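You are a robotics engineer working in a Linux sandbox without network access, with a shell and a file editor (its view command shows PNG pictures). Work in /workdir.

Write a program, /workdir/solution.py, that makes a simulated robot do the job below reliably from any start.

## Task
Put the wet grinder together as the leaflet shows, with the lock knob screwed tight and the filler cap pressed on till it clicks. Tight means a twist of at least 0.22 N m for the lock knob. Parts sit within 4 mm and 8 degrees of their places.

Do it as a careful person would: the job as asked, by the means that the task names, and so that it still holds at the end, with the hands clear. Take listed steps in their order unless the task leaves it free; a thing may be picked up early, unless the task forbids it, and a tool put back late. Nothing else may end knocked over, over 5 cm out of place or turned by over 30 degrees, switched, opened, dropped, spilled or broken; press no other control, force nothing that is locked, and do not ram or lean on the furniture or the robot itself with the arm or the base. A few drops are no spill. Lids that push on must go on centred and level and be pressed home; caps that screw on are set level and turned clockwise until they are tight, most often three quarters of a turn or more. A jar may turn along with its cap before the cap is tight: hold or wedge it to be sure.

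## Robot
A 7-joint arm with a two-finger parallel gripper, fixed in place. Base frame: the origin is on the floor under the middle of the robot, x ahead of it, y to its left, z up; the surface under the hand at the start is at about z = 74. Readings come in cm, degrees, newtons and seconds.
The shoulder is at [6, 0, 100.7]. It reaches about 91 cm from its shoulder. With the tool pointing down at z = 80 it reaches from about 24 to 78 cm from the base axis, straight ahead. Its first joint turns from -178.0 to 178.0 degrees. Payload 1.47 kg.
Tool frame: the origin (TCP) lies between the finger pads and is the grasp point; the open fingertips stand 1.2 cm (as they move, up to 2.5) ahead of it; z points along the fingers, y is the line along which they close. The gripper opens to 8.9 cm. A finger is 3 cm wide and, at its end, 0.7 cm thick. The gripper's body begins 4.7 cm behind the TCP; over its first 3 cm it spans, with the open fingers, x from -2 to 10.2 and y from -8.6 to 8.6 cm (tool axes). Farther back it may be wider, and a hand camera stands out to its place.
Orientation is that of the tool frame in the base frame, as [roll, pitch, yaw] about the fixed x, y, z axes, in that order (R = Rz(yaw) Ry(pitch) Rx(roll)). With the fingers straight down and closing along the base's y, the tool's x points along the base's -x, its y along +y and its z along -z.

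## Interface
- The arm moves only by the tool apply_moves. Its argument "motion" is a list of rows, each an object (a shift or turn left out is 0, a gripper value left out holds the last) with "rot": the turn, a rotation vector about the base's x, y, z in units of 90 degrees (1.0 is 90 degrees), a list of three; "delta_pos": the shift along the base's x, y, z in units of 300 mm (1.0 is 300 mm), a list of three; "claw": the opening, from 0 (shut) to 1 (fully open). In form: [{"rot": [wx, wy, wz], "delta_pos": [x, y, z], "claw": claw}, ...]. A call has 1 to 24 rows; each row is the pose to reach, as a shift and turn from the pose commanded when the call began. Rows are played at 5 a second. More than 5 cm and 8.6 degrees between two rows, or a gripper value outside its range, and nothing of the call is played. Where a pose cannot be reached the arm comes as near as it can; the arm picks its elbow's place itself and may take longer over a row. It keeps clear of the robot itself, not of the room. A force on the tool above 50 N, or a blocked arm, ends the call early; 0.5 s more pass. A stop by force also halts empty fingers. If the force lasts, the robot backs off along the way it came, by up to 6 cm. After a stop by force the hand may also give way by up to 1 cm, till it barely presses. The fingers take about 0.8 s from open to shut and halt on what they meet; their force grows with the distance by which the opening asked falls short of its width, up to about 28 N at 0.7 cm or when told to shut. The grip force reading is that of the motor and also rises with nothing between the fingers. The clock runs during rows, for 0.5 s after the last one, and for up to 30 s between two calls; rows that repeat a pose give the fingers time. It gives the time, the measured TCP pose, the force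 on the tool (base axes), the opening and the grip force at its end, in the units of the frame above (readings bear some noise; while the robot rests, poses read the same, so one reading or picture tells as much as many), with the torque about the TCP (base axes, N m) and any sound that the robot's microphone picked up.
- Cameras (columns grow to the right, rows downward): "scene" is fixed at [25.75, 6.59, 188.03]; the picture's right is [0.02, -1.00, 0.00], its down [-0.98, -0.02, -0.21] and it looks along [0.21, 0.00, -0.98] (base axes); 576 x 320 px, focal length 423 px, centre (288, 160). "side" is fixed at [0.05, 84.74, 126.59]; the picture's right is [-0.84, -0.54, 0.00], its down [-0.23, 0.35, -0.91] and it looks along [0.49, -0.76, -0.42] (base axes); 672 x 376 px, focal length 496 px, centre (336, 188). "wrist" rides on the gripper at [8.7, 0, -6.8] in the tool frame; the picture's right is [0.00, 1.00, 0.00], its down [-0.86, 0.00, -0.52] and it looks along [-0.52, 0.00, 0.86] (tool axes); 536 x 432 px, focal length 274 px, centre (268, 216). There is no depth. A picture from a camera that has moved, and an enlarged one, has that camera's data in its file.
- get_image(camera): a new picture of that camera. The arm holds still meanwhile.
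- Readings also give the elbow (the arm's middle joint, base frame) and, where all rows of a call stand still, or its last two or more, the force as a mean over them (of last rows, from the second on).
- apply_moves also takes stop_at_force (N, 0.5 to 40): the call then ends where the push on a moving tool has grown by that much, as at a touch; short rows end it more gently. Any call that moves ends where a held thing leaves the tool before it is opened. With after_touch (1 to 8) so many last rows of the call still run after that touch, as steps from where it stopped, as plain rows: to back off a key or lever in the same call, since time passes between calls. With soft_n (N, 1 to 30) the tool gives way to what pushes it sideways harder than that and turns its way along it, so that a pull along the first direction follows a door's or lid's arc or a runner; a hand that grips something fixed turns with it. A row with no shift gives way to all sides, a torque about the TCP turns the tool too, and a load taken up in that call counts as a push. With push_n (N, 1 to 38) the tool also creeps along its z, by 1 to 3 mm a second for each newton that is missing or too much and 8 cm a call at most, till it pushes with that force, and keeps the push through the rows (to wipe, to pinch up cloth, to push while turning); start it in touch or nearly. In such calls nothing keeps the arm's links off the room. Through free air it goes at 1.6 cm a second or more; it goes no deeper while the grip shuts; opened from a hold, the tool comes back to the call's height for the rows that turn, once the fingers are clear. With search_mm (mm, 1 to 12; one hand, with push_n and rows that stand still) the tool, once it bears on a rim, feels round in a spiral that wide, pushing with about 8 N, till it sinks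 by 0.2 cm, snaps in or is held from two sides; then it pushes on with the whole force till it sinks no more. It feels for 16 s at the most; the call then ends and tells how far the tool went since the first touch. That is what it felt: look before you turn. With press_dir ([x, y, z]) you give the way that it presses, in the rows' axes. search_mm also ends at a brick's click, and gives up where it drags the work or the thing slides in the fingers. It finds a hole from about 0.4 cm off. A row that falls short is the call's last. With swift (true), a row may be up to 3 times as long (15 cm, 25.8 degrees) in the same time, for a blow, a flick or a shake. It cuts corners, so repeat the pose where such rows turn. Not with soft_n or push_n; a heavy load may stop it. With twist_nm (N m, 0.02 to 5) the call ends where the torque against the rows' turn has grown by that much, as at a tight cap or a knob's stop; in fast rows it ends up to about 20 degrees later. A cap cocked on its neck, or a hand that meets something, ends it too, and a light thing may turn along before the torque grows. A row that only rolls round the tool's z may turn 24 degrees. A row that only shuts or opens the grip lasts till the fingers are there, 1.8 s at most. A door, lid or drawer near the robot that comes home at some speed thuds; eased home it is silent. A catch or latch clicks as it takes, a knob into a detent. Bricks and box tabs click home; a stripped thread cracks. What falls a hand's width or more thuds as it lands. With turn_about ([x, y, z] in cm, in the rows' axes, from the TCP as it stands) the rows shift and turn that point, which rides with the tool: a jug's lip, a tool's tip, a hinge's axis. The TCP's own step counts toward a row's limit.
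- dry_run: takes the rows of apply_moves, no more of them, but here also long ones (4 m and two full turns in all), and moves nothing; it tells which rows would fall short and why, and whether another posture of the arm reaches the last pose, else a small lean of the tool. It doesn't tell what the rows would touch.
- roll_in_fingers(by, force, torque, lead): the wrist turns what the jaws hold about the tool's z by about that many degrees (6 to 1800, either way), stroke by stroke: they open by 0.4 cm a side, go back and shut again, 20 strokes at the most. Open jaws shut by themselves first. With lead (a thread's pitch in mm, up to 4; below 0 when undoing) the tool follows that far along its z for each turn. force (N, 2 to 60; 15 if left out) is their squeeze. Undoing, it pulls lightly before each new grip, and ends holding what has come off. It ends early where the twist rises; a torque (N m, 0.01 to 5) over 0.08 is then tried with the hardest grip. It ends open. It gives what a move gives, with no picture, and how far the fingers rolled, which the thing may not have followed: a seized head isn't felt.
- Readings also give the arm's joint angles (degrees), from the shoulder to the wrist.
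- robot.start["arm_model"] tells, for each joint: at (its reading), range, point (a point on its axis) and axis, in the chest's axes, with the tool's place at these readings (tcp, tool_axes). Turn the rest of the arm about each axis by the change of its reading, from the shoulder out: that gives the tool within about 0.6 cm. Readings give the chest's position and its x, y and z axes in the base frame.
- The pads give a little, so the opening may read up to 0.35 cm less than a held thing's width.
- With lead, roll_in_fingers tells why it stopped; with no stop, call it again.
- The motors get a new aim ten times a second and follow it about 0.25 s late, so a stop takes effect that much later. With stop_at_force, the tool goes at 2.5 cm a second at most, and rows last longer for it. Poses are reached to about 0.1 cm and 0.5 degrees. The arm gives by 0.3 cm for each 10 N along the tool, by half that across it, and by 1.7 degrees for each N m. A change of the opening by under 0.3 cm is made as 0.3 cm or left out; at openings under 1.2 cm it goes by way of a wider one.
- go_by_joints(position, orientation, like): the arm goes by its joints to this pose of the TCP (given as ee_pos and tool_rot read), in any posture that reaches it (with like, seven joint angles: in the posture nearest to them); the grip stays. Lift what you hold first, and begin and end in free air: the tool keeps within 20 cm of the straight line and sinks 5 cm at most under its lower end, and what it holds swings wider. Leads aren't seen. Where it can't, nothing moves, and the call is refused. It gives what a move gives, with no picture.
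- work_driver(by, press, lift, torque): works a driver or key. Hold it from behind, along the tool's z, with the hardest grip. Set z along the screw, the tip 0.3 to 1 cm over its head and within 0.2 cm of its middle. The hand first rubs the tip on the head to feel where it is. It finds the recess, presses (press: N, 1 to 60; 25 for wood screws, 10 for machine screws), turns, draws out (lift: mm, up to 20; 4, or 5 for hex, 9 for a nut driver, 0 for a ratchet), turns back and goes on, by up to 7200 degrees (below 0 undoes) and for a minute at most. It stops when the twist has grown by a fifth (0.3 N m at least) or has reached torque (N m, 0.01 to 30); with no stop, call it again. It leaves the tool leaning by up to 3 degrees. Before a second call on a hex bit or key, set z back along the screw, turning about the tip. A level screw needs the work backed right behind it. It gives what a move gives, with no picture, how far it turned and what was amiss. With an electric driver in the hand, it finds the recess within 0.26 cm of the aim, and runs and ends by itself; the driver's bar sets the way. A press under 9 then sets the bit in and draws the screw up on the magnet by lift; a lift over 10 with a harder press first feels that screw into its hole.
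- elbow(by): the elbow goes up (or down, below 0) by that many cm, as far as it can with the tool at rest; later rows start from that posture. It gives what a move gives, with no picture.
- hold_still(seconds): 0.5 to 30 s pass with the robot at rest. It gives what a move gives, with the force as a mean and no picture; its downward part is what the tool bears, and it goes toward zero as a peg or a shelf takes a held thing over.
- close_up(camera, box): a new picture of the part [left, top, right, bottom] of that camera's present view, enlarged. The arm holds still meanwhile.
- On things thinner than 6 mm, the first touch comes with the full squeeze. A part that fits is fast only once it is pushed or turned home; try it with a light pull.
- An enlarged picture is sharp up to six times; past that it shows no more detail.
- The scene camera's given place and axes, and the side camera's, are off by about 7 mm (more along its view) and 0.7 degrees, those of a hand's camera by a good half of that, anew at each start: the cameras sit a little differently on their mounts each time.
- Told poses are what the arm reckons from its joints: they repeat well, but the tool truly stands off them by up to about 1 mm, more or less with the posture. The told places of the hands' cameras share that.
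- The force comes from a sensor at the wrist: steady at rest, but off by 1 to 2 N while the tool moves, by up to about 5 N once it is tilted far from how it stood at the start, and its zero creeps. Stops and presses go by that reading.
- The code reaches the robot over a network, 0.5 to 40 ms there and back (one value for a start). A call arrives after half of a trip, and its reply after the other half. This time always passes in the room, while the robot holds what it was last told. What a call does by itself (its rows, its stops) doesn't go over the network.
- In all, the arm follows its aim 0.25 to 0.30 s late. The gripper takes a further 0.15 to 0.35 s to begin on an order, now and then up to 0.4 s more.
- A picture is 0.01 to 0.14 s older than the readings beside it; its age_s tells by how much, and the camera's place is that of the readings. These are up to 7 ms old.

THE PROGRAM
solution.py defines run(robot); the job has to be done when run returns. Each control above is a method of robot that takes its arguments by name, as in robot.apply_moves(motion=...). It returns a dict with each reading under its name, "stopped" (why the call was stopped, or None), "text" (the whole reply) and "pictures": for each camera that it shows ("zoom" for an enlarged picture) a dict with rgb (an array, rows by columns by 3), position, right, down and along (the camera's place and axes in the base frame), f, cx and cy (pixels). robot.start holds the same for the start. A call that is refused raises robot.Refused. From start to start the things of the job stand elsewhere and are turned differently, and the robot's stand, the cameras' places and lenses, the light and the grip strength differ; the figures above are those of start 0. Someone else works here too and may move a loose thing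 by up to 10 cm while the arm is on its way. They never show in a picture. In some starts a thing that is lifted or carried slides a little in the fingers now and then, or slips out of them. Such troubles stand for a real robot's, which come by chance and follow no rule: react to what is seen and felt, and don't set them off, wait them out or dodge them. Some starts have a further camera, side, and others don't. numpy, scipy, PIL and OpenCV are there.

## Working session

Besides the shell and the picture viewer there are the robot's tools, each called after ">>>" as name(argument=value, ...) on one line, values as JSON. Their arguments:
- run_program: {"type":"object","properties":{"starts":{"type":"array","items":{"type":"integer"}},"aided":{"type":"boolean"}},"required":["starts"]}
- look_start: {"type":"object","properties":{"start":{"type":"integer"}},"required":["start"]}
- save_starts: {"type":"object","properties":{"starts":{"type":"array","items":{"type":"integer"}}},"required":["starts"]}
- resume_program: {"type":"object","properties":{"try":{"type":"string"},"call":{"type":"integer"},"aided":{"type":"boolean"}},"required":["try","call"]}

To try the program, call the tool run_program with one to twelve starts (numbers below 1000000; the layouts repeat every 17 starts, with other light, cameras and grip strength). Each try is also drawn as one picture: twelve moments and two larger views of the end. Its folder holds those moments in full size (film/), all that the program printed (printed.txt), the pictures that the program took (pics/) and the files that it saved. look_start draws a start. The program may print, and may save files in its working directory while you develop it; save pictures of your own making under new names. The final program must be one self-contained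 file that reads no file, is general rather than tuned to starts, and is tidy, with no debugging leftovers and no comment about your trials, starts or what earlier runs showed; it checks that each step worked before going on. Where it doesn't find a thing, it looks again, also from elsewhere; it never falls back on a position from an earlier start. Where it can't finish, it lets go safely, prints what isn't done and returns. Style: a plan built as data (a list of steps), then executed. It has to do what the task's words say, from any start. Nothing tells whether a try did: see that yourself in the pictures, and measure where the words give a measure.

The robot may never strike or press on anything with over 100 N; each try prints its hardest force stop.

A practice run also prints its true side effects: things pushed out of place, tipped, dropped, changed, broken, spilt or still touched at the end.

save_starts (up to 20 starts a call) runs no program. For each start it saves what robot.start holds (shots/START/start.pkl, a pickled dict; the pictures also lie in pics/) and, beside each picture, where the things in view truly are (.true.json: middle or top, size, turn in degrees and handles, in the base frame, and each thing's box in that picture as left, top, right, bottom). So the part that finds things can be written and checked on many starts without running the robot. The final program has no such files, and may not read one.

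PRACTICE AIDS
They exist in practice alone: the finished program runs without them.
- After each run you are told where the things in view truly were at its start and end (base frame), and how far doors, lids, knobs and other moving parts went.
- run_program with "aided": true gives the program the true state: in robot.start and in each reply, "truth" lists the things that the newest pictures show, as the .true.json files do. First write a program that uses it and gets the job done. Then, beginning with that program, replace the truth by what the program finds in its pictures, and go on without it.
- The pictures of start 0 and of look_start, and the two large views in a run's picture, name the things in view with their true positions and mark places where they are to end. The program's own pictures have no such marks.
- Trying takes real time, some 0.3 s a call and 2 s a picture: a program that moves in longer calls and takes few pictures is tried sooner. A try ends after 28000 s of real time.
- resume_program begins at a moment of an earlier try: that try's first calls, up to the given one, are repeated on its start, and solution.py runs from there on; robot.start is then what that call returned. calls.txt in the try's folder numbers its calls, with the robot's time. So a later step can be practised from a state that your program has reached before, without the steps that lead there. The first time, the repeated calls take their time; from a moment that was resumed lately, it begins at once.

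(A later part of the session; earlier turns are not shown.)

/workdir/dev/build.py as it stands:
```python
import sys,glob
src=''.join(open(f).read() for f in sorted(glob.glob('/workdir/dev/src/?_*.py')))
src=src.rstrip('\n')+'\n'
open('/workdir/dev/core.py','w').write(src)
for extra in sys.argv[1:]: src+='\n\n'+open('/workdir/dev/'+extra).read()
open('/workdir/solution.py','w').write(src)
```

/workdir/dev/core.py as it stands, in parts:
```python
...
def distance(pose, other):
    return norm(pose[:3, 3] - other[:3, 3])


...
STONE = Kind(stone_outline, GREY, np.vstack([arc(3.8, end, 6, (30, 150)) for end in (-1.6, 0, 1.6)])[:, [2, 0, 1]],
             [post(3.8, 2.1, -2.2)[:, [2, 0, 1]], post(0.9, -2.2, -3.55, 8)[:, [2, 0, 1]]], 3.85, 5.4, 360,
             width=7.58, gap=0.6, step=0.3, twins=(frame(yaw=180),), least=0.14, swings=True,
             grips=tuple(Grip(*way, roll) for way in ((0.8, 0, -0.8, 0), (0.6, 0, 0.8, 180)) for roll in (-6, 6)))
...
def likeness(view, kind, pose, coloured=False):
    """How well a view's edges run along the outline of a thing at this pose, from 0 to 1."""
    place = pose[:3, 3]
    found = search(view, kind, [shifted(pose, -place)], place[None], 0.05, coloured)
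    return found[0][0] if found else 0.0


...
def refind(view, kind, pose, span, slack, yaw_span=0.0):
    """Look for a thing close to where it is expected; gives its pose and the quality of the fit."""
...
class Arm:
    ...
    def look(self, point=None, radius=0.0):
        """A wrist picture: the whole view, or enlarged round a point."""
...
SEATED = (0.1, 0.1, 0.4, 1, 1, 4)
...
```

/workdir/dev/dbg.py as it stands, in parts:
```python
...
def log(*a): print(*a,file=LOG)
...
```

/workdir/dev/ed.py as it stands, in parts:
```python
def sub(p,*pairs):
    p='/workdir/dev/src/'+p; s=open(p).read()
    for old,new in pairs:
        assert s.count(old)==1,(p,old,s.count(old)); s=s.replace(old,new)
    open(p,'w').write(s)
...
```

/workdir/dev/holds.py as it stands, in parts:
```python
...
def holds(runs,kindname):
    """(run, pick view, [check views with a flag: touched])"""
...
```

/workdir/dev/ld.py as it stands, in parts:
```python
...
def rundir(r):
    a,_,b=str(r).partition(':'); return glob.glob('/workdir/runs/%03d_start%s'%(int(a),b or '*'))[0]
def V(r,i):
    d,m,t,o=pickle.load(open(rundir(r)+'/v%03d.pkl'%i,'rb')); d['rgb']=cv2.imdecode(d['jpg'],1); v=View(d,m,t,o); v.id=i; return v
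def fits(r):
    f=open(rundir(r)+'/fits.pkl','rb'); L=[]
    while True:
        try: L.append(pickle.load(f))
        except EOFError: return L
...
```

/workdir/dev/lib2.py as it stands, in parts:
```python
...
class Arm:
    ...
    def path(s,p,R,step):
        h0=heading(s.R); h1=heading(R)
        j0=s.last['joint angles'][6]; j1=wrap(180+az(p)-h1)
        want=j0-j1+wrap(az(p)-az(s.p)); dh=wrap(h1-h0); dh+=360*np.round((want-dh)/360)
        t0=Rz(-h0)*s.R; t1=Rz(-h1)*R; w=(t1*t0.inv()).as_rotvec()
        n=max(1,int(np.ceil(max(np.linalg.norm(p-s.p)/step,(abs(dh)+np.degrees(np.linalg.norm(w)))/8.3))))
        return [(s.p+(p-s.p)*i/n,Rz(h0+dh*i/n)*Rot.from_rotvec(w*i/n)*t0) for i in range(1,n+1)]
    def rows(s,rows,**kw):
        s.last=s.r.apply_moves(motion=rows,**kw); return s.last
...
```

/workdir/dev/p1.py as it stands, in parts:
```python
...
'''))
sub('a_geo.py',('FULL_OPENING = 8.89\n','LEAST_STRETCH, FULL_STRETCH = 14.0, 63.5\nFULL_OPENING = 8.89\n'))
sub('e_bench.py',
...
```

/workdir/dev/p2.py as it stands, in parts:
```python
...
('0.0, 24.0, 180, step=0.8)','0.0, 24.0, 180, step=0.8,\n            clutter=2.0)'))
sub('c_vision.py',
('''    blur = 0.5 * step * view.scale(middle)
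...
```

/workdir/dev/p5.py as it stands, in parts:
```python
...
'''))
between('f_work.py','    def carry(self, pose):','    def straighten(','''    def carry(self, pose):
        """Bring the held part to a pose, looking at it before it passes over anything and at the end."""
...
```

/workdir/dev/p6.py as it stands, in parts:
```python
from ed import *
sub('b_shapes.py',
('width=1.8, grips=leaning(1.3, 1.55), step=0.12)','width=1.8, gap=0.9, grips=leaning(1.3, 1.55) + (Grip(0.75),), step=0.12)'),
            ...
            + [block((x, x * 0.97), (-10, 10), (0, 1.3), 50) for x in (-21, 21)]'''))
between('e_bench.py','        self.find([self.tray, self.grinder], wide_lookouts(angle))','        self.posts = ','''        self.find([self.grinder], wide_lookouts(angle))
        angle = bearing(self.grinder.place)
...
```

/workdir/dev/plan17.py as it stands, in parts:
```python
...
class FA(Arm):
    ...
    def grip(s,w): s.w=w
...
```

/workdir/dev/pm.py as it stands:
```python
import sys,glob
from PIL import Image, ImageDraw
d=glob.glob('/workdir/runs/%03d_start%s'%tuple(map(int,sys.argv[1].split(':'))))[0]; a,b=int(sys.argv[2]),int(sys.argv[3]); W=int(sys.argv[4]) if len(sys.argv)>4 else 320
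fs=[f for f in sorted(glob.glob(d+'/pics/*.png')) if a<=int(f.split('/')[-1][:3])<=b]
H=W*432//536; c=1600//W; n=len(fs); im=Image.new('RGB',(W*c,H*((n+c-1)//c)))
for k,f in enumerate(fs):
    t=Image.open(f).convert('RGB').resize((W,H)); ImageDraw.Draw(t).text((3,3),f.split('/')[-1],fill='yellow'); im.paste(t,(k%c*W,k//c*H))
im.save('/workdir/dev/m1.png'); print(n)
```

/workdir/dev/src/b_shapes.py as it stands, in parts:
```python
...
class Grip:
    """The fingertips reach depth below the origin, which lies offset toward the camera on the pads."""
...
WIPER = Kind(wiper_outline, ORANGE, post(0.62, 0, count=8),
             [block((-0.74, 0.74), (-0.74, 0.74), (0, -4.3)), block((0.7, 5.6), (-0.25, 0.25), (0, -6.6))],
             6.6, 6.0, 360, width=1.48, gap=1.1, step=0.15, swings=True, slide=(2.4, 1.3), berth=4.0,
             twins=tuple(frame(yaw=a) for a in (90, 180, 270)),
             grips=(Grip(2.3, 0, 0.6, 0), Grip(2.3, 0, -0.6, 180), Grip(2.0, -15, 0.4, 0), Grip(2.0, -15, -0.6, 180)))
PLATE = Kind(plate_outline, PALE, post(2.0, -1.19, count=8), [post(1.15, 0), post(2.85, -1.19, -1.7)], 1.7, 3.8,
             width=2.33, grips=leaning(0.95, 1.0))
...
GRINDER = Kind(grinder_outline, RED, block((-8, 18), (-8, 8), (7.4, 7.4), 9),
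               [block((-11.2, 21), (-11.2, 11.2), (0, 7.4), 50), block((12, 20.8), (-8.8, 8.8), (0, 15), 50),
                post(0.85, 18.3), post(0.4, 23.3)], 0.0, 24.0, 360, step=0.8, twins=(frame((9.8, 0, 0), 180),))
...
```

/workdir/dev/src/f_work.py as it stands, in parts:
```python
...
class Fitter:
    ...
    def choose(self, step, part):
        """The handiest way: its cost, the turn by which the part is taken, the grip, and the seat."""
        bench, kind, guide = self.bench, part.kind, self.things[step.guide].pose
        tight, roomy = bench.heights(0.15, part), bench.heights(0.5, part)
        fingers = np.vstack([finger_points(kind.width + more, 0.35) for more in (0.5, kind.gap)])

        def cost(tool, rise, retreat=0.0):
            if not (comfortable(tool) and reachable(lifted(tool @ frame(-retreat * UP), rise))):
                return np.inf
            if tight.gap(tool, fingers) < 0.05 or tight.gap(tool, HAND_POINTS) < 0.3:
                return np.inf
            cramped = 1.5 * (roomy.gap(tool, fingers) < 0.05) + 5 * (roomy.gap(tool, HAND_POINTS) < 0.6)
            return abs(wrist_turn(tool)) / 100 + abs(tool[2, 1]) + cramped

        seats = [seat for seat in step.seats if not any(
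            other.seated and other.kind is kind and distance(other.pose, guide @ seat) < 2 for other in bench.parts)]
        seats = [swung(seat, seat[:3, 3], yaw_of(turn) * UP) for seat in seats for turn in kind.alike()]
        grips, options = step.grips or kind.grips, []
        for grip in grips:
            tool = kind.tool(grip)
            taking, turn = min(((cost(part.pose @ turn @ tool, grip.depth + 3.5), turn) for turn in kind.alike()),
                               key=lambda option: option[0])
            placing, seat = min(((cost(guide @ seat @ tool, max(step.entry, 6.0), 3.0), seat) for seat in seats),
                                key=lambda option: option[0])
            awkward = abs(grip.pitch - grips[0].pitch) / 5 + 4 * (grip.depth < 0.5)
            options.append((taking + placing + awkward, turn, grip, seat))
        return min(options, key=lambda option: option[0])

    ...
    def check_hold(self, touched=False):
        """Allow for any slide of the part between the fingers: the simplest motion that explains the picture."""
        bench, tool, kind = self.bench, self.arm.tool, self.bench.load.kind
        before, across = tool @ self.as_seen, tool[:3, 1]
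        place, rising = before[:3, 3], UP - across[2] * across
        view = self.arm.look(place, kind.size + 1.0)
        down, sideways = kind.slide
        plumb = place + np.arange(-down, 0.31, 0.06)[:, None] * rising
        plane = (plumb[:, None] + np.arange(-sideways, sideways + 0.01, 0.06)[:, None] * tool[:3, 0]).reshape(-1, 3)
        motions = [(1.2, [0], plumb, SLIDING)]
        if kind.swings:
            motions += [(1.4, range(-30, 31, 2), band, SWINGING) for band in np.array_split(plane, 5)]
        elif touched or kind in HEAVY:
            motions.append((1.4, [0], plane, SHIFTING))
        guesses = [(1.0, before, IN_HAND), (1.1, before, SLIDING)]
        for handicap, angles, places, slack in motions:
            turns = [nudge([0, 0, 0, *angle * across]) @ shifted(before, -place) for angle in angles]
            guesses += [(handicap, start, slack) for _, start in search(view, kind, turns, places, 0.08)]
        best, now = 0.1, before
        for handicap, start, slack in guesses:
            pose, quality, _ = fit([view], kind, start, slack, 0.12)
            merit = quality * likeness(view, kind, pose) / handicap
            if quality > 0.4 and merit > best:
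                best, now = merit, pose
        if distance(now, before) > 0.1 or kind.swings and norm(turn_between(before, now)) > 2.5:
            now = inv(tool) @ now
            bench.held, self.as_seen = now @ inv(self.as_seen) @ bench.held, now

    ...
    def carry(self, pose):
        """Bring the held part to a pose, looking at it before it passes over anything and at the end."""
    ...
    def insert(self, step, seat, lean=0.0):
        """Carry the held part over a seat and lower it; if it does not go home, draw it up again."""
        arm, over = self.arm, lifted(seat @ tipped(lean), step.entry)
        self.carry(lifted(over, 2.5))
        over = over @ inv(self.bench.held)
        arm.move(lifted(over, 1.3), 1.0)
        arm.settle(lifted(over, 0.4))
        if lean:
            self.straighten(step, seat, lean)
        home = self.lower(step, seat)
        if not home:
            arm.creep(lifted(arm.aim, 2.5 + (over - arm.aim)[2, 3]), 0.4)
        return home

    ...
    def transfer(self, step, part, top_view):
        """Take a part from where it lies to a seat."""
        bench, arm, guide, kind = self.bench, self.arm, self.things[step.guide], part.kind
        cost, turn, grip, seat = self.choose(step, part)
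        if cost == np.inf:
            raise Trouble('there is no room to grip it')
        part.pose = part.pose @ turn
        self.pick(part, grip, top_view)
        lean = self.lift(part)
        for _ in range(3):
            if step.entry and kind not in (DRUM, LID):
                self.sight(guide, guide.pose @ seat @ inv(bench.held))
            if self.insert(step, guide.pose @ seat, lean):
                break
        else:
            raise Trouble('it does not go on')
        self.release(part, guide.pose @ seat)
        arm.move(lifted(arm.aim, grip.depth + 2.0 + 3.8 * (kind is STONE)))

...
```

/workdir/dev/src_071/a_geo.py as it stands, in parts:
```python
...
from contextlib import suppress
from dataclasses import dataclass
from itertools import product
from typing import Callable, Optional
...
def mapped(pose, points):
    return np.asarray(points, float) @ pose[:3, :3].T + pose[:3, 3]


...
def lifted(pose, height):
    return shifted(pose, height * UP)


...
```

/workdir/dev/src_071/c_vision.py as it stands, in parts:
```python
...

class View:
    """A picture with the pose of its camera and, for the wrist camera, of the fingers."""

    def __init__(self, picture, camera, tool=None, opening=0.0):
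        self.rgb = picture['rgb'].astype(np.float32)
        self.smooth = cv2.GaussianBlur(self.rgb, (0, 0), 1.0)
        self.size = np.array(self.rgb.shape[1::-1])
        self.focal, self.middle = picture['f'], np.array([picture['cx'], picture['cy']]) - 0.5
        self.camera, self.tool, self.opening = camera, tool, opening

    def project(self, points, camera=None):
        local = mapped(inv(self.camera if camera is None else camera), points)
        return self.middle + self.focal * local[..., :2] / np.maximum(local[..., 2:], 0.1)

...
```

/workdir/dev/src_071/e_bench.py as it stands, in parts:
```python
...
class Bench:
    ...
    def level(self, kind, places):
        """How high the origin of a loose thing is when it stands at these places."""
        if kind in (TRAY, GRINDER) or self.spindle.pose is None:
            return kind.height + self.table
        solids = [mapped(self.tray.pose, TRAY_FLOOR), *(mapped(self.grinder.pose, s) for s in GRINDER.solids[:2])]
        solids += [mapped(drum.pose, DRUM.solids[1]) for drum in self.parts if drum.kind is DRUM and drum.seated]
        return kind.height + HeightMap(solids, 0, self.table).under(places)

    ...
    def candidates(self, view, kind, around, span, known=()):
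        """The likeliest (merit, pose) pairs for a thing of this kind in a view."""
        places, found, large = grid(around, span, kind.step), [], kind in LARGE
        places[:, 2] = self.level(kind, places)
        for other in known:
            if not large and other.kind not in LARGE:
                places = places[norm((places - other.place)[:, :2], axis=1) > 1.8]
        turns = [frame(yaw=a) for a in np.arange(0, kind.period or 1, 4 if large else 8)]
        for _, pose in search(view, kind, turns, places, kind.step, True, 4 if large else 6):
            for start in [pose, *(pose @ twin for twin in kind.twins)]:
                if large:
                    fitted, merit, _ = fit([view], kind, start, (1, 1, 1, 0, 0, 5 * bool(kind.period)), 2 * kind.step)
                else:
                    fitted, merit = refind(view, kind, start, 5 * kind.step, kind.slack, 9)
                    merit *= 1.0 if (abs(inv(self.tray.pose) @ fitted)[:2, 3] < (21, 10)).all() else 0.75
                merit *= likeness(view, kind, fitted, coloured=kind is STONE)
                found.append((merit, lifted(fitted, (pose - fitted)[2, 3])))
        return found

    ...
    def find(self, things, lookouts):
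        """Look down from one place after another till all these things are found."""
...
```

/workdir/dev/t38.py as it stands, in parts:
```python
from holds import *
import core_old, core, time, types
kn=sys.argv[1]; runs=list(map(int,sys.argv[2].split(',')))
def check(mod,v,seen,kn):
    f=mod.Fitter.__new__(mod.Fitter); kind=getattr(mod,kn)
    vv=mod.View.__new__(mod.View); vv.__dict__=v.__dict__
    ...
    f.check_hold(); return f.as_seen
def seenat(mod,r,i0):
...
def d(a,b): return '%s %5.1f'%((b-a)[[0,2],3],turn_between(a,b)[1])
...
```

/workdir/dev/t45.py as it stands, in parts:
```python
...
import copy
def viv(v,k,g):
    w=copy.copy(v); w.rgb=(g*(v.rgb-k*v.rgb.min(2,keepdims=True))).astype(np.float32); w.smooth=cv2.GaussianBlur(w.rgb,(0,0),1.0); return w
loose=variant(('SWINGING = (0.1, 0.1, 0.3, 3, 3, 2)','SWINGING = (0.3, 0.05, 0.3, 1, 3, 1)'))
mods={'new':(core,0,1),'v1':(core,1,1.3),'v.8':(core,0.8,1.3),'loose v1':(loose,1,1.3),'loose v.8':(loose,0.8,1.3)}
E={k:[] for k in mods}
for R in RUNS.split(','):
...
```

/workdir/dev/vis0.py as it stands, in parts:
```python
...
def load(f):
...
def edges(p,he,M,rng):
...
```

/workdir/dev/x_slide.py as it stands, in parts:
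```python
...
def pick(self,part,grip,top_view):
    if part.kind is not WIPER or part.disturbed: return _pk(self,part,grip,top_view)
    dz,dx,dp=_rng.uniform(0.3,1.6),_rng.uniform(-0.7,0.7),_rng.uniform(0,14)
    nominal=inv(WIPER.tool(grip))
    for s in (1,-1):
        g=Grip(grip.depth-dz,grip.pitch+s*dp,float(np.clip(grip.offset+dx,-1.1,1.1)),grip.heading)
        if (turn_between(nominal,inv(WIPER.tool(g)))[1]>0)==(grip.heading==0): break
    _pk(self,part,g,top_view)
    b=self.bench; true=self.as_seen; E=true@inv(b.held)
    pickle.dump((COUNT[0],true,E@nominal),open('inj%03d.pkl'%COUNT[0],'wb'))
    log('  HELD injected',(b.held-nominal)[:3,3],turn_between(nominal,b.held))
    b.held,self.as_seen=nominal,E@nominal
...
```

```bash
cd /workdir/dev; python - <<'E'
s=open('t45.py').read()
a=s.index("def viv"); b=s.index("E={k")
s=s[:a]+"""def viv(v,k,g):
    w=copy.copy(v); value=v.smooth.max(2,keepdims=True); gain=255/np.sqrt((value+15)*140) if g==0 else 200/(value+25) if g==-1 else g
    w.rgb=(gain*(v.rgb-k*v.rgb.min(2,keepdims=True))).astype(np.float32); w.smooth=cv2.GaussianBlur(w.rgb,(0,0),1.0); return w
mods={'root':(core,0,0),'root v.5':(core,0.5,0),'root v.9':(core,0.9,0),'flat':(core,0,-1),'flat v.7':(core,0.7,-1)}
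"""+s[b:]
open('t46.py','w').write(s)
E
python t46.py 75
```

```text
75:144 69 near | -0.03 -0.05 -0.2 | -0.03 -0.03 -0.1 |  0.46  1.38 15.7 |  0.00 -0.08 -1.1 | -0.01 -0.02 -0.2
75:144 70 near |  0.56  0.26 -4.0 |  0.56  0.28 -4.0 |  0.36  0.16 -2.7 | -0.02 -0.00  0.2 |  0.56  0.25 -4.0
75:144 77 away | -0.04  0.03  0.3 | -0.06  0.05  0.3 | -0.04  0.02  0.1 | -0.14  0.07  1.0 | -0.12  0.09  0.3
75:144 78 away |  0.37 -0.28 -0.7 |  0.30 -0.23 -0.6 | -1.34  0.95  3.9 |  0.44 -0.33 -0.9 |  0.27 -0.21 -0.5
75:146 79 near | -0.22 -0.10  3.7 | -0.20 -0.06  4.2 | -0.21 -0.07  4.4 | -0.30 -0.15  3.9 | -0.17 -0.04  4.3
75:146 80 near | -0.26 -0.13  3.8 | -0.22 -0.05  4.4 |  0.46  0.56 -0.4 | -0.27 -0.14  3.7 | -0.29 -0.15  3.7
75:146 87 away | -0.25 -0.06  4.0 | -0.26 -0.03  4.0 | -0.30  0.02  4.2 | -0.39  0.06  4.3 | -0.31  0.03  4.3
75:146 88 away | -0.15 -0.15  3.8 | -0.23 -0.07  3.8 | -0.28 -0.00  4.0 | -0.16 -0.14  3.9 | -0.22 -0.08  3.7
75:147 73 near |  0.36  0.12 -3.3 |  0.36  0.13 -3.2 | -0.05 -0.04  0.5 |  0.34  0.06 -4.1 | -0.04 -0.03  0.4
75:147 74 near | -0.26 -0.14  2.1 |  0.65  0.30 -5.4 |  0.90  0.44 -7.3 | -0.50 -0.34  2.9 |  0.60  0.28 -4.8
75:147 82 away |  0.09 -0.08 -0.3 |  0.08 -0.07 -0.3 |  0.08 -0.05 -0.5 |  0.17 -0.19 -3.6 |  0.07 -0.04 -0.5
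75:147 83 away |  0.08 -0.09 -0.1 |  0.03 -0.04 -0.1 | -0.58  0.83  7.9 |  0.08 -0.09 -0.0 | -0.58  0.82  7.8
75:149 74 near |  0.00 -0.02 -0.2 |  0.00 -0.04 -0.1 |  0.01 -0.04 -0.1 |  0.06  0.01 -0.6 |  0.04  0.00 -0.1
75:149 75 near | -0.01 -0.01  0.0 | -0.00  0.01  0.2 |  0.85  0.44 -6.3 | -0.03 -0.03  0.1 |  0.85  0.44 -6.2
75:149 82 away | -0.06  0.02  0.4 | -0.07  0.04  0.4 | -0.12  0.07  0.6 | -0.25  0.15  0.9 | -0.24  0.16  0.9
75:149 83 away |  0.89 -0.61 -2.2 | -0.87  0.59  2.5 | -0.87  0.60  2.6 |  0.67 -0.44 -1.7 | -0.87  0.60  2.5
75:150 75 near | -0.07 -0.12 -0.4 | -0.08 -0.01  0.8 | -0.03  0.01  0.5 |  0.06  0.07 -0.1 | -0.04  0.02  0.7
75:150 76 near | -0.12 -0.02  1.2 | -0.14 -0.00  1.7 | -0.01  0.02  0.3 | -0.09 -0.13 -0.3 | -0.02  0.03  0.5
75:150 83 away |  0.03 -0.02 -0.2 |  0.02 -0.02 -0.2 |  0.01 -0.01 -0.2 |  0.03 -0.02 -0.2 |  0.03 -0.02 -0.2
75:150 84 away |  0.14 -0.09 -0.5 |  0.14 -0.09 -0.4 | -0.66  0.41  1.6 |  0.16 -0.10 -0.5 | -0.49  0.30  1.1
75:152 77 near | -0.01 -0.01 -0.1 | -0.00 -0.01 -0.0 | -0.01 -0.04  0.1 | -0.08 -0.11 -0.5 |  0.03  0.05  0.3
75:152 78 near | -0.00 -0.01 -0.0 |  0.00 -0.00  0.0 | -0.20  0.16  2.8 | -0.00 -0.01  0.0 |  0.55  0.25 -4.0
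75:152 85 away | -0.46  0.27  1.4 | -0.47  0.28  1.3 | -0.46  0.29  1.4 | -0.43  0.24  1.0 | -0.51  0.33  1.5
75:152 86 away |  0.24 -0.18 -0.6 |  0.27 -0.19 -0.8 |  0.38 -0.26 -1.0 |  0.22 -0.16 -0.6 |  0.27 -0.18 -0.7
75:154 67 near | -0.03 -0.01  0.2 | -0.03 -0.01  0.3 | -0.05 -0.00  0.5 | -0.05 -0.02  0.3 | -0.04  0.00  0.6
75:154 68 near | -0.04 -0.02  0.3 |  0.16  0.06 -1.2 | -0.68 -0.37  3.8 | -0.05 -0.02  0.3 | -0.10 -0.12 -0.5
75:154 75 away | -0.01 -0.10  3.1 | -0.02 -0.10  3.1 | -0.02 -0.11  3.0 |  0.03 -0.12  3.0 | -0.03 -0.10  3.1
75:154 76 away | -0.09 -0.07  3.2 | -0.00 -0.11  3.1 | -0.21 -0.01  3.2 | -0.02 -0.11  3.2 | -0.16 -0.04  3.3
75:155 74 near |  0.07  0.05 -0.4 |  0.04 -0.02 -0.6 |  0.05  0.01 -0.4 |  0.03  0.03  0.0 |  0.06  0.03 -0.4
75:155 75 near | -0.05 -0.04  0.4 | -0.05 -0.03  0.5 | -0.23  0.01  2.9 |  0.08  0.06 -0.3 |  0.04  0.01 -0.4
75:155 82 away |  0.06 -0.05  0.0 | -0.01 -0.00  0.0 |  0.00 -0.01  0.1 |  0.09 -0.08 -0.1 | -0.03  0.02  0.1
75:155 83 away | -0.28  0.16  0.9 | -0.27  0.17  0.7 | -0.12  0.07  0.1 | -0.24  0.14  0.8 | -0.25  0.15  0.6
root [0.08 0.07 0.45] [0.3  0.17 3.44]
root v.5 [0.08 0.05 0.67] [0.32 0.21 3.89]
root v.9 [0.21 0.07 1.5 ] [0.67 0.48 4.31]
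flat [0.09 0.1  0.69] [0.36 0.17 3.64]
flat v.7 [0.17 0.08 0.71] [0.55 0.28 4.1 ]
```

```bash
cd /workdir/dev; python - <<'E'
from ed import *
sub('a_geo.py',("from dataclasses import dataclass\n","from copy import copy\nfrom dataclasses import dataclass\n"))
sub('c_vision.py',
("""class View:
    \"\"\"A picture with""","""def evened(rgb):
    \"\"\"A picture with less light and shade, so that its colours count for more.\"\"\"
    value = cv2.GaussianBlur(rgb, (0, 0), 1.0).max(2, keepdims=True)
    return 255 * rgb / np.sqrt((value + 15) * np.median(value))


def vivid(rgb):
    \"\"\"A picture with most of its grey taken out, so that only coloured things make strong edges.\"\"\"
    return 1.3 * (rgb - 0.9 * rgb.min(2, keepdims=True))


class View:
    \"\"\"A picture with"""),
("""    def project(self, points, camera=None):
""","""    def toned(self, tone):
        view = copy(self)
        view.rgb = tone(self.rgb).astype(np.float32)
        view.smooth = cv2.GaussianBlur(view.rgb, (0, 0), 1.0)
        return view

    def project(self, points, camera=None):
"""))
sub('b_shapes.py',
("slide=(2.4, 1.3), berth=4.0,","slide=(2.4, 1.3), berth=5.0,"),
("""             grips=(Grip(2.3, 0, 0.6, 0), Grip(2.3, 0, -0.6, 180), Grip(2.0, -15, 0.4, 0), Grip(2.0, -15, -0.6, 180)))
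""","""             grips=(Grip(2.3, -10, 0.6), Grip(2.3, 0, 0.6), Grip(2.0, -15, 0.4),
                    Grip(2.3, 0, -0.6, 180), Grip(2.0, -15, -0.6, 180)))
"""))
sub('e_bench.py',
("""        places[:, 2] = self.level(kind, places)
""","""        places[:, 2] = self.level(kind, places)
        view = view.toned(evened) if kind is GRINDER else view
"""),
("""        for _ in range(3):
            self.find([self.grinder], [(mapped(self.grinder.pose, (3, y, 0)), 45, 30, None) for y in (0, 8, -8)])
""","""        for aside in (0, 8, -8):
            with suppress(Trouble):
                self.find([self.grinder], [(mapped(self.grinder.pose, (3, aside, 0)), 45, 30, None)])
"""))
sub('f_work.py',
("""            awkward = abs(grip.pitch - grips[0].pitch) / 5 + 4 * (grip.depth < 0.5)
""","""            first_choice = next(other for other in grips if other.heading == grip.heading)
            awkward = abs(grip.pitch - first_choice.pitch) / 5 + 4 * (grip.depth < 0.5)
"""),
("""        view = self.arm.look(place, kind.size + 1.0)
""","""        view = self.arm.look(place, kind.size + 1.0)
        view = view.toned(vivid) if kind is WIPER else view
"""),
("        self.carry(lifted(over, 2.5))\n","        self.carry(lifted(over, self.bench.load.kind.berth + 0.5))\n"))
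E
python build.py dbg.py x_slide.py; cat plan17.py; cat > t47.py <<'E'
import sys; sys.argv=['x','WIPER','999']
exec(open('t38.py').read().split('n=0;T=0')[0])
for r,i0,cs in holds([50,52,53,75],'WIPER'):
    if not any(t for i,t in cs): continue
    sn=seenat(core,r,i0)
    f=rundir(r)+'/inj%03d.pkl'%i0
    if os.path.exists(f): sn=pickle.load(open(f,'rb'))[2]
    for i,t in cs[:5]:
        w=check(core,V(r,i),sn,kn); print(r,i,'T'*t,d(sn,w)); sn=w
E
python t47.py
```

```text
from ld import *
from merit import truth
import time
class FA(Arm):
    def __init__(s,r):
        super().__init__(r); s._t=s.aim; s.w=8.89; s.path=0; s.n=0
    @property
    def tool(s): return getattr(s,'_t',None) if hasattr(s,'_t') else Arm.tool.fget(s)
    @property
    def opening(s): return s.w
    def move(s,g,speed=0): s.path+=distance(s._t,g); s.n+=1; s._t=s.aim=g
    def grip(s,w): s.w=w
core.Arm=FA
def fill(T):
    T0=truth(0)
    for k in T0:
        L=[]
        for c,a in T[k]:
            if all(norm(c-x[0])>1 for x in L): L.append((c,a))
        T[k]=L; L0=[]
        for c,a in T0[k]:
            if all(norm(c-x[0])>1 for x in L0): L0.append((c,a))
        ref='TRAY' if T['TRAY'] and k not in('DRUM','LID') else [r for r in ('GRINDER','TRAY') if T[r]][0]
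        M=frame(T[ref][0][0],T[ref][0][1])@inv(frame(T0[ref][0][0],T0[ref][0][1]))
        for c,a in L0:
            c=mapped(M,c)
            if len(L)<len(L0) and all(norm((c-x[0])[:2])>4 for x in L): L.append((c,a+yaw_of(M)))
    return T
def setup(s):
    T=fill(truth(s)); f=Fitter(FakeRobot(s)); b=f.bench
    c,a=T['GRINDER'][0]; b.grinder.pose=frame((c[0],c[1],74),a); b.spindle.pose=b.grinder.pose@frame((0,0,23.3))
    c,a=T['TRAY'][0]; b.tray.pose=frame((c[0],c[1],74),a+90)
    if b.tray.pose[:3, 0] @ direction(bearing(b.tray.place)) < 0: b.tray.pose = b.tray.pose @ frame(yaw=180)
    N={id(getattr(core,k)):k for k in T}; used={}
    for p in b.parts:
        k=N[id(p.kind)]; i=used[k]=used.get(k,-1)+1
        L=[]
        for c,a in T[k]:
            if all(norm(c-x[0])>1 for x in L): L.append((c,a))
        c,a=L[i]; p.pose=frame((c[0],c[1],p.kind.height+(74 if p.kind in LARGE else 74.4)),a+90*(k=='HOLDER'))
    b.posts=[lifted(p.pose,74-p.place[2]) for p in b.parts if p.kind is WIPER]
    b.arm.move(hand(SHOULDER+36*direction(bearing(b.grinder.place))+16*UP,bearing(b.grinder.place)+180,-15))
    return f
if __name__=='__main__':
  for s in map(int,sys.argv[1:] or range(17)):
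    try: f=setup(s)
    except Exception as e: print(s,'setup',repr(e)); continue
    b=f.bench; arm=b.arm; out=[]
    for step in [RING_ASIDE]+[x for x in PLAN if x.action=='place']:
        part=f.next_part(step); guide=f.things[step.guide]; k=part.kind; stage='look'
        try:
            b.look_down(part.place,19); eye=(arm.tool@arm.lens)[:3,3]-part.place
            stage='choose'; cost,turn,grip,seat=f.choose(step,part)
            if cost==np.inf: raise Trouble()
            part.pose=part.pose@turn; tool=k.tool(grip)
            stage='hover'; arm.grip(k.width+k.gap); b.travel(lifted(part.pose@tool,grip.depth+3.8*(k is STONE)+3))
            arm.move(lifted(part.pose@tool,2.5)); arm.grip(k.width); b.load,b.held=part,inv(tool); w0=wrist_turn(arm.tool)
            stage='carry'; b.travel(lifted(guide.pose@seat@tool,step.entry+2.5))
            out.append('%s/%d%s'%(step.part.split()[-1][:4]+'%.1f'%cost,grip.pitch,'' if norm(eye-19*UP)<1 else '(%.0f,%.0f)'%(norm(eye[:2]),eye[2])))
            part.pose=guide.pose@seat; arm.move(lifted(part.pose@tool,grip.depth+5+3.8*(k is STONE))); arm.grip(k.width+k.gap)
        except Trouble as e:
            out.append('**%s %s**'%(step.part,stage)); part.pose=guide.pose@[x for x in step.seats if not any(o.seated and o.kind is k and distance(o.pose,guide.pose@x)<2 for o in b.parts)][0]
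        b.load=None; part.seated=step is not RING_ASIDE
    print(s,' '.join(out))
50:60 74  [-0.53  0.32]  10.6
50:60 75 T [0. 0.]   0.0
52:81 78  [0. 0.]   0.0
52:81 79 T [0. 0.]   0.0
53:91 74  [0.86 2.04] -12.6
53:91 75 T [0. 0.]   0.0
53:91 76 T [0. 0.]   0.0
53:93 73  [-0.54  0.28]  10.1
53:93 74 T [0. 0.]   0.0
53:95 68  [0.27 0.23]   0.7
53:95 69 T [0. 0.]   0.0
75:147 73  [0.61 0.97]  -0.2
75:147 74  [0. 0.]   0.0
75:147 75 T [0. 0.]   0.0
75:154 75  [-1.05  0.68]  16.0
75:154 76  [0. 0.]   0.0
75:154 77 T [0. 0.]   0.0
75:154 78 T [0. 0.]   0.0
75:154 79 T [0. 0.]   0.0
75:155 82  [-0.5   1.38]  10.3
75:155 83  [0. 0.]   0.0
75:155 84 T [0. 0.]   0.0
```

```bash
cd /workdir/dev; sed -i 's/step.entry+2.5))/step.entry+k.berth+0.5))/' plan17.py; export OMP_NUM_THREADS=1; (timeout 560 python plan17.py 0 1 2 3 4 5 6 7 8 > o1.txt 2>&1 & timeout 560 python plan17.py 9 10 11 12 13 14 15 16 > o2.txt 2>&1; wait); cat o1.txt o2.txt | awk '{printf "%s", $1; for(i=2;i<=NF;i++) if($i ~ /wipe|\*\*|ston/) printf " %s", $i; print ""}'
```

```text
0 ston3.6/0 ston3.9/0 wipe2.4/0 wipe2.7/-10
1 ston3.4/0 ston4.0/0 wipe2.5/0 wipe2.8/-10
2 ston3.8/0 ston3.9/0 wipe2.2/0 wipe2.8/-10
3 ston3.2/0 ston3.8/0 wipe2.6/0 wipe2.7/-10
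4 ston3.6/0 ston3.9/0 wipe2.3/0 wipe2.7/-10
5 ston3.8/0 ston3.9/0 wipe2.2/0 wipe2.7/-10 **lock choose** **filler choose**
6 ston3.7/0 ston3.9/0 wipe2.2/0 wipe2.8/-10
7 ston3.5/0 ston3.8/0 wipe2.4/0 wipe2.7/-10
8 ston8.2/0 ston3.6/0 wipe2.4/0 wipe2.6/-10
9 ston3.6/0 ston3.9/0 wipe2.3/0 wipe2.7/-10
10 ston3.8/0 ston3.9/0 wipe2.2/0 wipe2.7/-10
11 ston3.6/0 ston3.9/0 wipe2.3/0 wipe2.7/-10
12 ston3.6/0 ston3.9/0 wipe2.3/0 wipe2.8/-10
13 ston3.7/0 ston3.8/0 wipe2.2/0 wipe2.7/-10
14 ston3.4/0 ston3.9/0 wipe2.5/0 wipe2.7/-10
15 ston3.6/0 ston4.0/0 wipe2.3/0 wipe2.8/-10
16 ston3.8/0 ston3.9/0 wipe2.2/0 wipe2.7/-10
```

```bash
cd /workdir/dev; ls ../runs/071_start144/pics | grep png | tail -16 | tr '\n' ' '; tail -60 ../runs/071_start144/calls.txt | awk '{printf "%s %s %s; ", $1,$2,substr($4,1,5)}'; python pm.py 71:155 190 290 320
```

```text
491_wrist.png 492_zoom.png 495_zoom.png 501_zoom.png 504_zoom.png 511_zoom.png 519_zoom.png 522_wrist.png 523_zoom.png 534_wrist.png 535_zoom.png 539_zoom.png 545_zoom.png 552_zoom.png 554_zoom.png 562_zoom.png 453 776.5 close; 454 778.7 apply; 455 781.1 apply; 456 781.1 close; 457 782.6 apply; 458 785.8 apply; 459 789.4 apply; 460 792.7 apply; 461 794.3 apply; 462 794.3 close; 463 795.8 apply; 464 796.8 apply; 465 797.7 apply; 466 800.7 apply; 467 802.0 apply; 468 804.0 apply; 469 805.4 apply; 470 805.4 close; 471 809.4 apply; 472 811.2 apply; 473 811.2 get_i; 474 811.2 close; 475 812.8 apply; 476 816.6 apply; 477 818.4 apply; 478 820.1 apply; 479 821.9 apply; 480 823.9 apply; 481 842.7 apply; 482 845.5 go_by; 483 863.6 apply; 484 863.6 get_i; 485 863.6 close; 486 865.2 apply; 487 869.0 apply; 488 872.8 apply; 489 872.8 close; 490 874.2 apply; 491 875.1 apply; 492 876.1 apply; 493 877.7 apply; 494 879.8 apply; 495 879.8 close; 496 882.0 apply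; 497 883.4 apply; 498 885.4 apply; 499 889.4 apply; 500 893.3 apply; 501 893.3 close; 502 895.0 apply; 503 895.0 close; 504 896.4 apply; 505 897.4 apply; 506 898.3 apply; 507 900.9 apply; 508 902.9 apply; 509 904.6 apply; 510 906.0 apply; 511 906.0 close; 512 908.0 apply; 22
```

View /workdir/dev/m1.png

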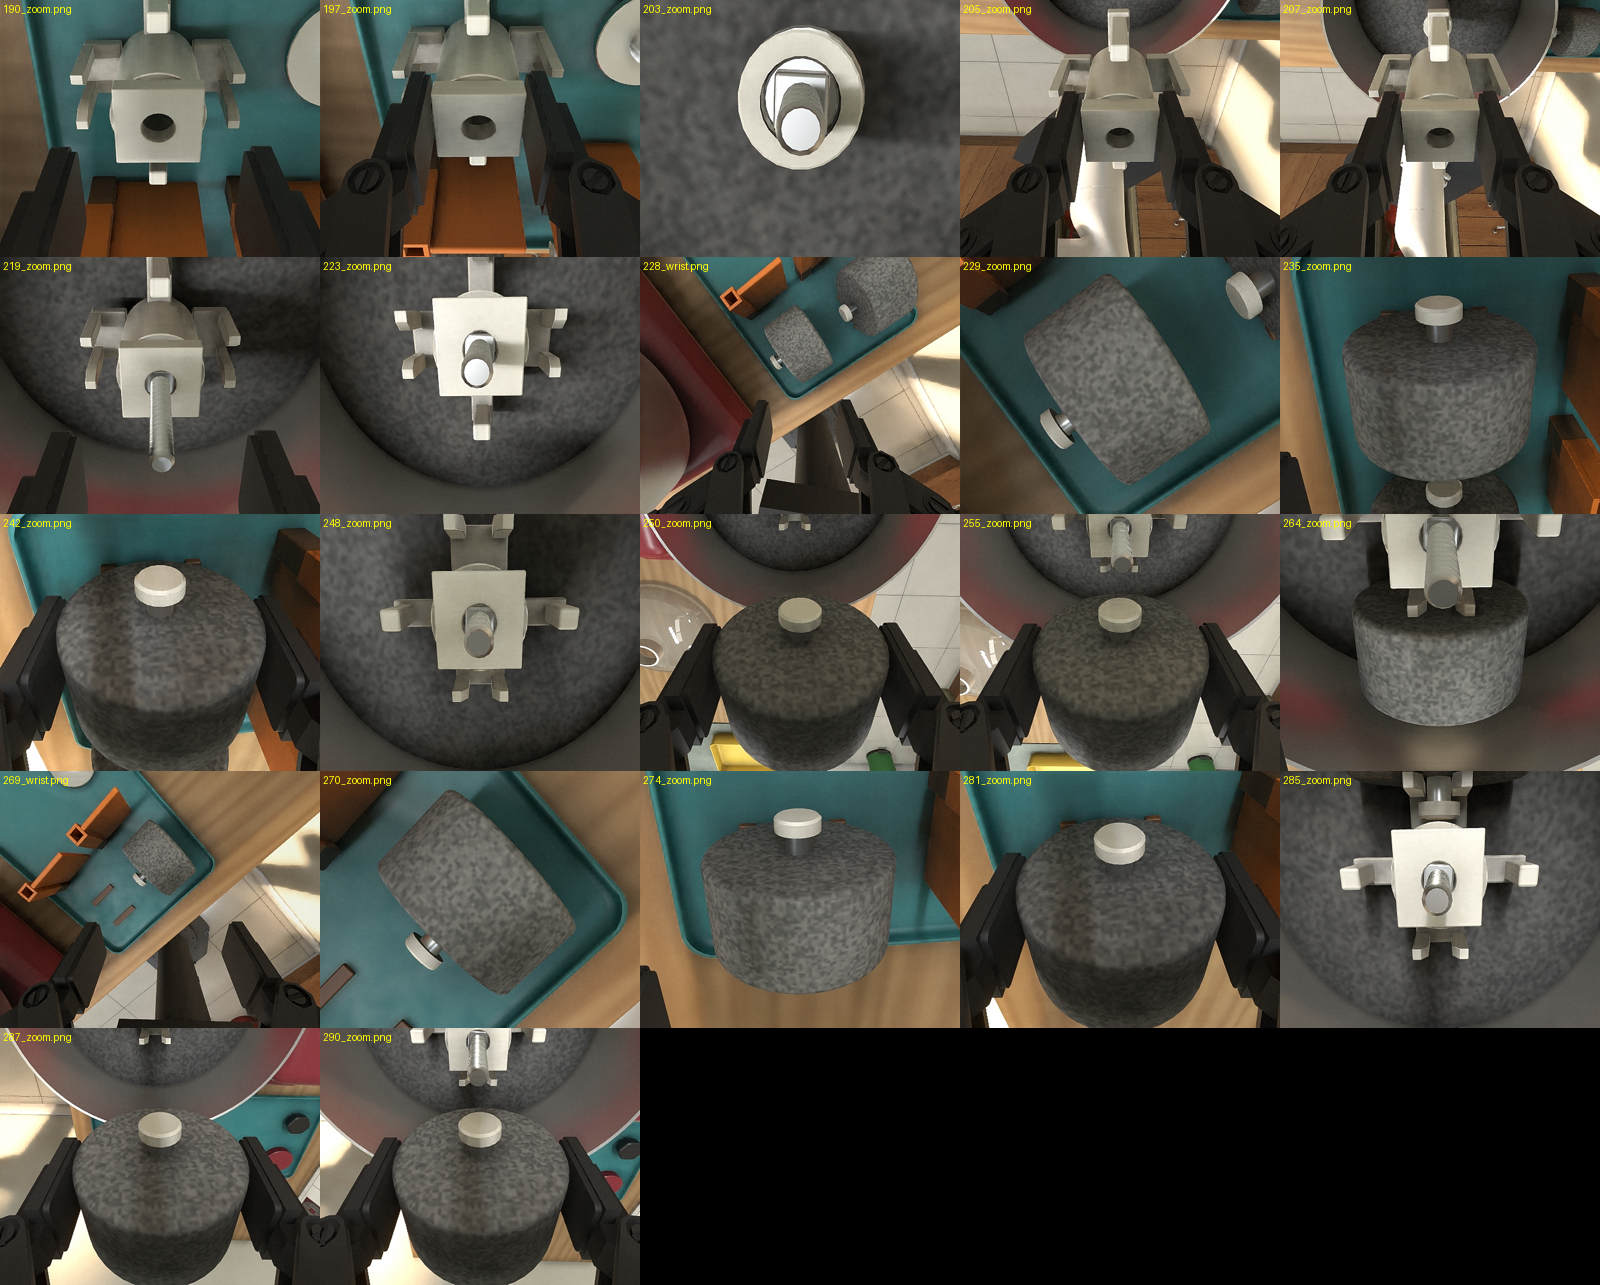

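```bash
cd /workdir/dev; python pm.py 71:155 291 322 400; grep -A14 "^> sits second stone\|^> sits first stone" ../runs/075_start155/log.txt | grep "fit\|SEEN"; grep -h -B2 "SEEN" ../runs/05[2357]*/log.txt ../runs/075*/log.txt | grep -A1 "fit STONE" | grep -v "^--" | paste - - | awk '{q=$(NF-4); sub("q","",q); printf "%.2f\n", q*$NF}' | sort -n | head -20 | tr '\n' ' '
```

```text
7
   fit STONE [59] [ 37.11 -26.12  88.29] y47.0 t6.0 d [ 0.04  0.03 -0.02] q0.69
  SEEN True lk 0.37
   fit STONE [60] [  7.5  -48.35  78.21] y-135.0 t0.0 d [-0.02 -0.03 -0.04] q0.89
   fit WIPER [60] [ 15.33 -50.41  80.98] y-134.5 t0.0 d [-0.02  0.02 -0.02] q1.00
   fit WIPER [60] [ 21.23 -44.68  80.63] y-134.5 t0.0 d [ 0.25  0.09 -0.37] q0.94
   fit STONE [61] [  7.5  -48.34  78.24] y-134.9 t0.0 d [-0.03 -0.01 -0.01] q0.88
   fit STONE [61] [  7.5  -48.34  78.23] y45.0 t0.0 d [-0.03 -0.01 -0.02] q0.61
   fit STONE [67] [ 29.43 -34.46  88.3 ] y-130.8 t6.0 d [-0.01 -0.02 -0.01] q0.44
   fit STONE [68] [ 29.35 -34.31  88.26] y-132.8 t6.0 d [ 0.02  0.   -0.05] q0.62
  SEEN True lk 0.31
   fit WIPER [69] [ 15.34 -50.45  81.07] y-135.0 t0.0 d [-0.   -0.02  0.07] q1.00
   fit WIPER [69] [ 21.   -44.77  81.07] y-134.9 t0.0 d [-0.04 -0.    0.06] q0.98
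   fit PLATE [69] [ 18.27 -59.46  76.4 ] y-0.0 t0.0 d [-0.    0.19  0.3 ] q0.97
   fit WIPER [70] [ 21.   -44.75  81.1 ] y-134.8 t0.0 d [0.01 0.03 0.1 ] q1.00
   fit WIPER [70] [ 21.   -44.75  81.04] y-44.8 t0.0 d [ 0.01 -0.04  0.03] q0.64
   fit WIPER [70] [ 21.   -44.75  81.04] y45.2 t0.0 d [ 0.02 -0.04  0.04] q0.56
0.10 0.10 0.10 0.11 0.12 0.12 0.13 0.13 0.13 0.14 0.14 0.14 0.14 0.14 0.15 0.15 0.15 0.15 0.15 0.15 
```

View /workdir/dev/m1.png

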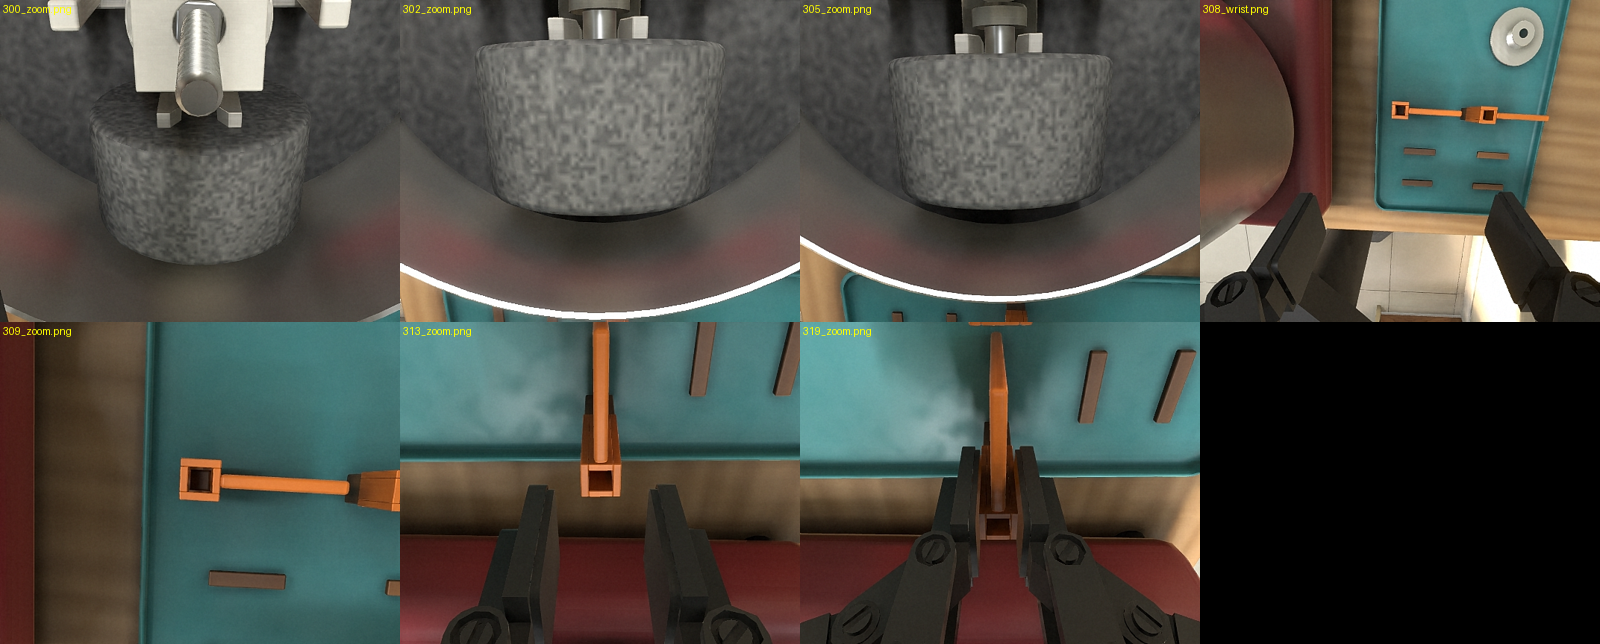

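```bash
cd /workdir/dev; cat > t48.py <<'E'
from ld import *
import re,copy
def data():
    out=[]
    for R in (50,51,52,53,54,55,57,59,63,64,75):
        for d in sorted(glob.glob('/workdir/runs/%03d_*'%R)):
            r='%d:%s'%(R,d.split('start')[1]); t=open(d+'/log.txt').read(); F=None
            for m in re.finditer(r'> sits (\w+) stone calls \d+ views (\d+)\n(.*?)SEEN (\w+)',t,re.S):
                F=F or fits(r)
                for k,i in enumerate(map(int,re.findall(r'fit STONE \[(\d+)\]',m.group(3)))):
                    f=[x for x in F if x[1]==[i] and x[0]=='STONE'][0]; out.append((r,i,k,f[2],m.group(4)))
    return out
if __name__=='__main__':
    D=data(); pickle.dump(D,open('t48.pkl','wb')); rows=[]
    for r,i,k,p,ok in D:
        v=V(r,i); pose,q=refind(v,STONE,p,0.5,SEATED,6); l=likeness(v,STONE,pose)
        rows.append((k,q*l,q,l,distance(pose,p)))
        if k or ok=='False': print(r,i,k,ok,np.array(rows[-1][1:]))
    A=np.array(rows)
    for k in (0,1): print(k,(A[:,0]==k).sum(),np.percentile(A[A[:,0]==k,1],[0,5,25,50,90]))
E
python t48.py
```

```text
50:40 66 1 True [0.2  0.59 0.33 0.07]
50:55 60 1 True [0.2  0.59 0.34 0.09]
50:58 51 1 True [0.21 0.61 0.35 0.07]
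50:59 60 1 True [0.22 0.69 0.32 0.07]
50:60 53 1 True [0.3  0.78 0.38 0.02]
50:61 51 1 True [0.16 0.53 0.3  0.07]
50:62 55 1 True [0.21 0.59 0.36 0.05]
50:63 55 1 True [0.12 0.52 0.24 0.15]
51:56 59 1 True [0.44 0.81 0.55 0.08]
51:64 67 1 True [0.17 0.61 0.27 0.02]
51:65 52 1 True [0.24 0.69 0.35 0.01]
51:66 50 1 True [0.16 0.56 0.29 0.09]
51:67 60 1 True [0.15 0.53 0.29 0.2 ]
51:68 50 1 True [0.17 0.59 0.29 0.07]
51:69 50 1 True [0.18 0.54 0.34 0.05]
51:70 67 1 True [0.16 0.55 0.3  0.07]
51:72 61 1 True [0.16 0.5  0.33 0.06]
51:73 60 1 True [0.15 0.54 0.29 0.05]
52:54 55 1 True [0.24 0.67 0.35 0.21]
52:74 67 1 True [0.18 0.56 0.32 0.24]
52:76 65 1 True [0.26 0.8  0.32 0.08]
52:77 52 1 True [0.22 0.66 0.34 0.05]
52:78 52 1 True [0.15 0.55 0.28 0.02]
52:79 58 1 True [0.17 0.59 0.28 0.02]
52:80 52 1 True [0.2  0.58 0.34 0.13]
52:81 72 1 True [0.21 0.72 0.3  0.12]
52:82 54 1 True [0.18 0.61 0.3  0.08]
52:83 59 1 True [0.2  0.63 0.32 0.07]
52:84 60 1 True [0.32 0.75 0.42 0.05]
53:85 58 1 True [0.24 0.81 0.3  0.07]
53:87 71 1 True [0.25 0.8  0.32 0.14]
53:88 55 1 True [0.16 0.52 0.31 0.06]
53:89 60 1 True [0.2  0.59 0.33 0.05]
53:90 60 1 True [0.21 0.64 0.33 0.08]
53:91 68 1 True [0.26 0.72 0.37 0.03]
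53:92 54 1 True [0.2  0.67 0.31 0.02]
53:93 60 1 True [0.29 0.75 0.39 0.06]
53:94 52 1 True [0.14 0.61 0.23 0.18]
53:95 54 1 True [0.15 0.5  0.31 0.29]
53:96 52 1 True [0.14 0.46 0.29 0.03]
54:94 9 1 True [0.21 0.65 0.33 0.07]
54:94 20 1 True [0.22 0.7  0.31 0.04]
55:100 52 1 True [0.22 0.62 0.35 0.03]
55:101 64 1 True [0.14 0.48 0.3  0.04]
55:102 52 1 True [0.41 0.8  0.51 0.05]
55:102 61 1 True [0.25 0.85 0.29 0.02]
55:104 68 1 True [0.17 0.59 0.28 0.05]
55:105 54 1 True [0.24 0.7  0.34 0.04]
55:106 61 1 True [0.37 0.78 0.47 0.12]
55:107 51 1 True [0.29 0.78 0.38 0.03]
55:108 63 1 True [0.26 0.78 0.33 0.05]
55:97 53 1 True [0.17 0.56 0.3  0.12]
55:99 53 1 True [0.17 0.59 0.29 0.06]
57:101 63 1 True [0.17 0.54 0.31 0.06]
57:109 53 1 True [0.41 0.69 0.6  0.03]
57:110 62 1 True [0.16 0.53 0.29 0.05]
57:111 61 1 True [0.21 0.66 0.31 0.02]
57:112 54 1 True [0.23 0.69 0.33 0.12]
57:113 55 1 True [0.15 0.48 0.31 0.02]
57:114 54 1 True [0.15 0.56 0.26 0.03]
57:116 58 1 True [0.15 0.52 0.3  0.12]
57:117 53 1 True [0.24 0.67 0.35 0.03]
57:118 64 1 True [0.14 0.54 0.26 0.06]
57:119 53 1 True [0.2  0.58 0.35 0.12]
59:130 54 1 True [0.16 0.52 0.31 0.06]
59:131 54 1 True [0.22 0.65 0.34 0.03]
64:106 80 1 True [0.41 0.86 0.48 0.04]
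64:116 73 1 True [0.17 0.57 0.3  0.06]
75:144 63 1 True [0.15 0.59 0.26 0.03]
75:146 73 1 True [0.19 0.69 0.28 0.15]
75:147 59 1 True [0.18 0.63 0.28 0.06]
75:149 68 1 True [0.18 0.65 0.28 0.16]
75:150 61 1 True [0.2  0.57 0.36 0.07]
75:152 63 1 True [0.18 0.58 0.32 0.02]
75:154 53 1 True [0.25 0.69 0.36 0.08]
75:155 68 1 True [0.17 0.61 0.29 0.03]
0 179 [0.02 0.03 0.06 0.14 0.2 ]
1 76 [0.12 0.14 0.16 0.2  0.29]
```

```bash
cd /workdir/dev; sed -i 's/^_STOP=8$//; s/_rng.uniform(0,14)/_rng.uniform(2,17)/' x_slide.py; python build.py dbg.py x_slide.py
```

```text
(no output)
```

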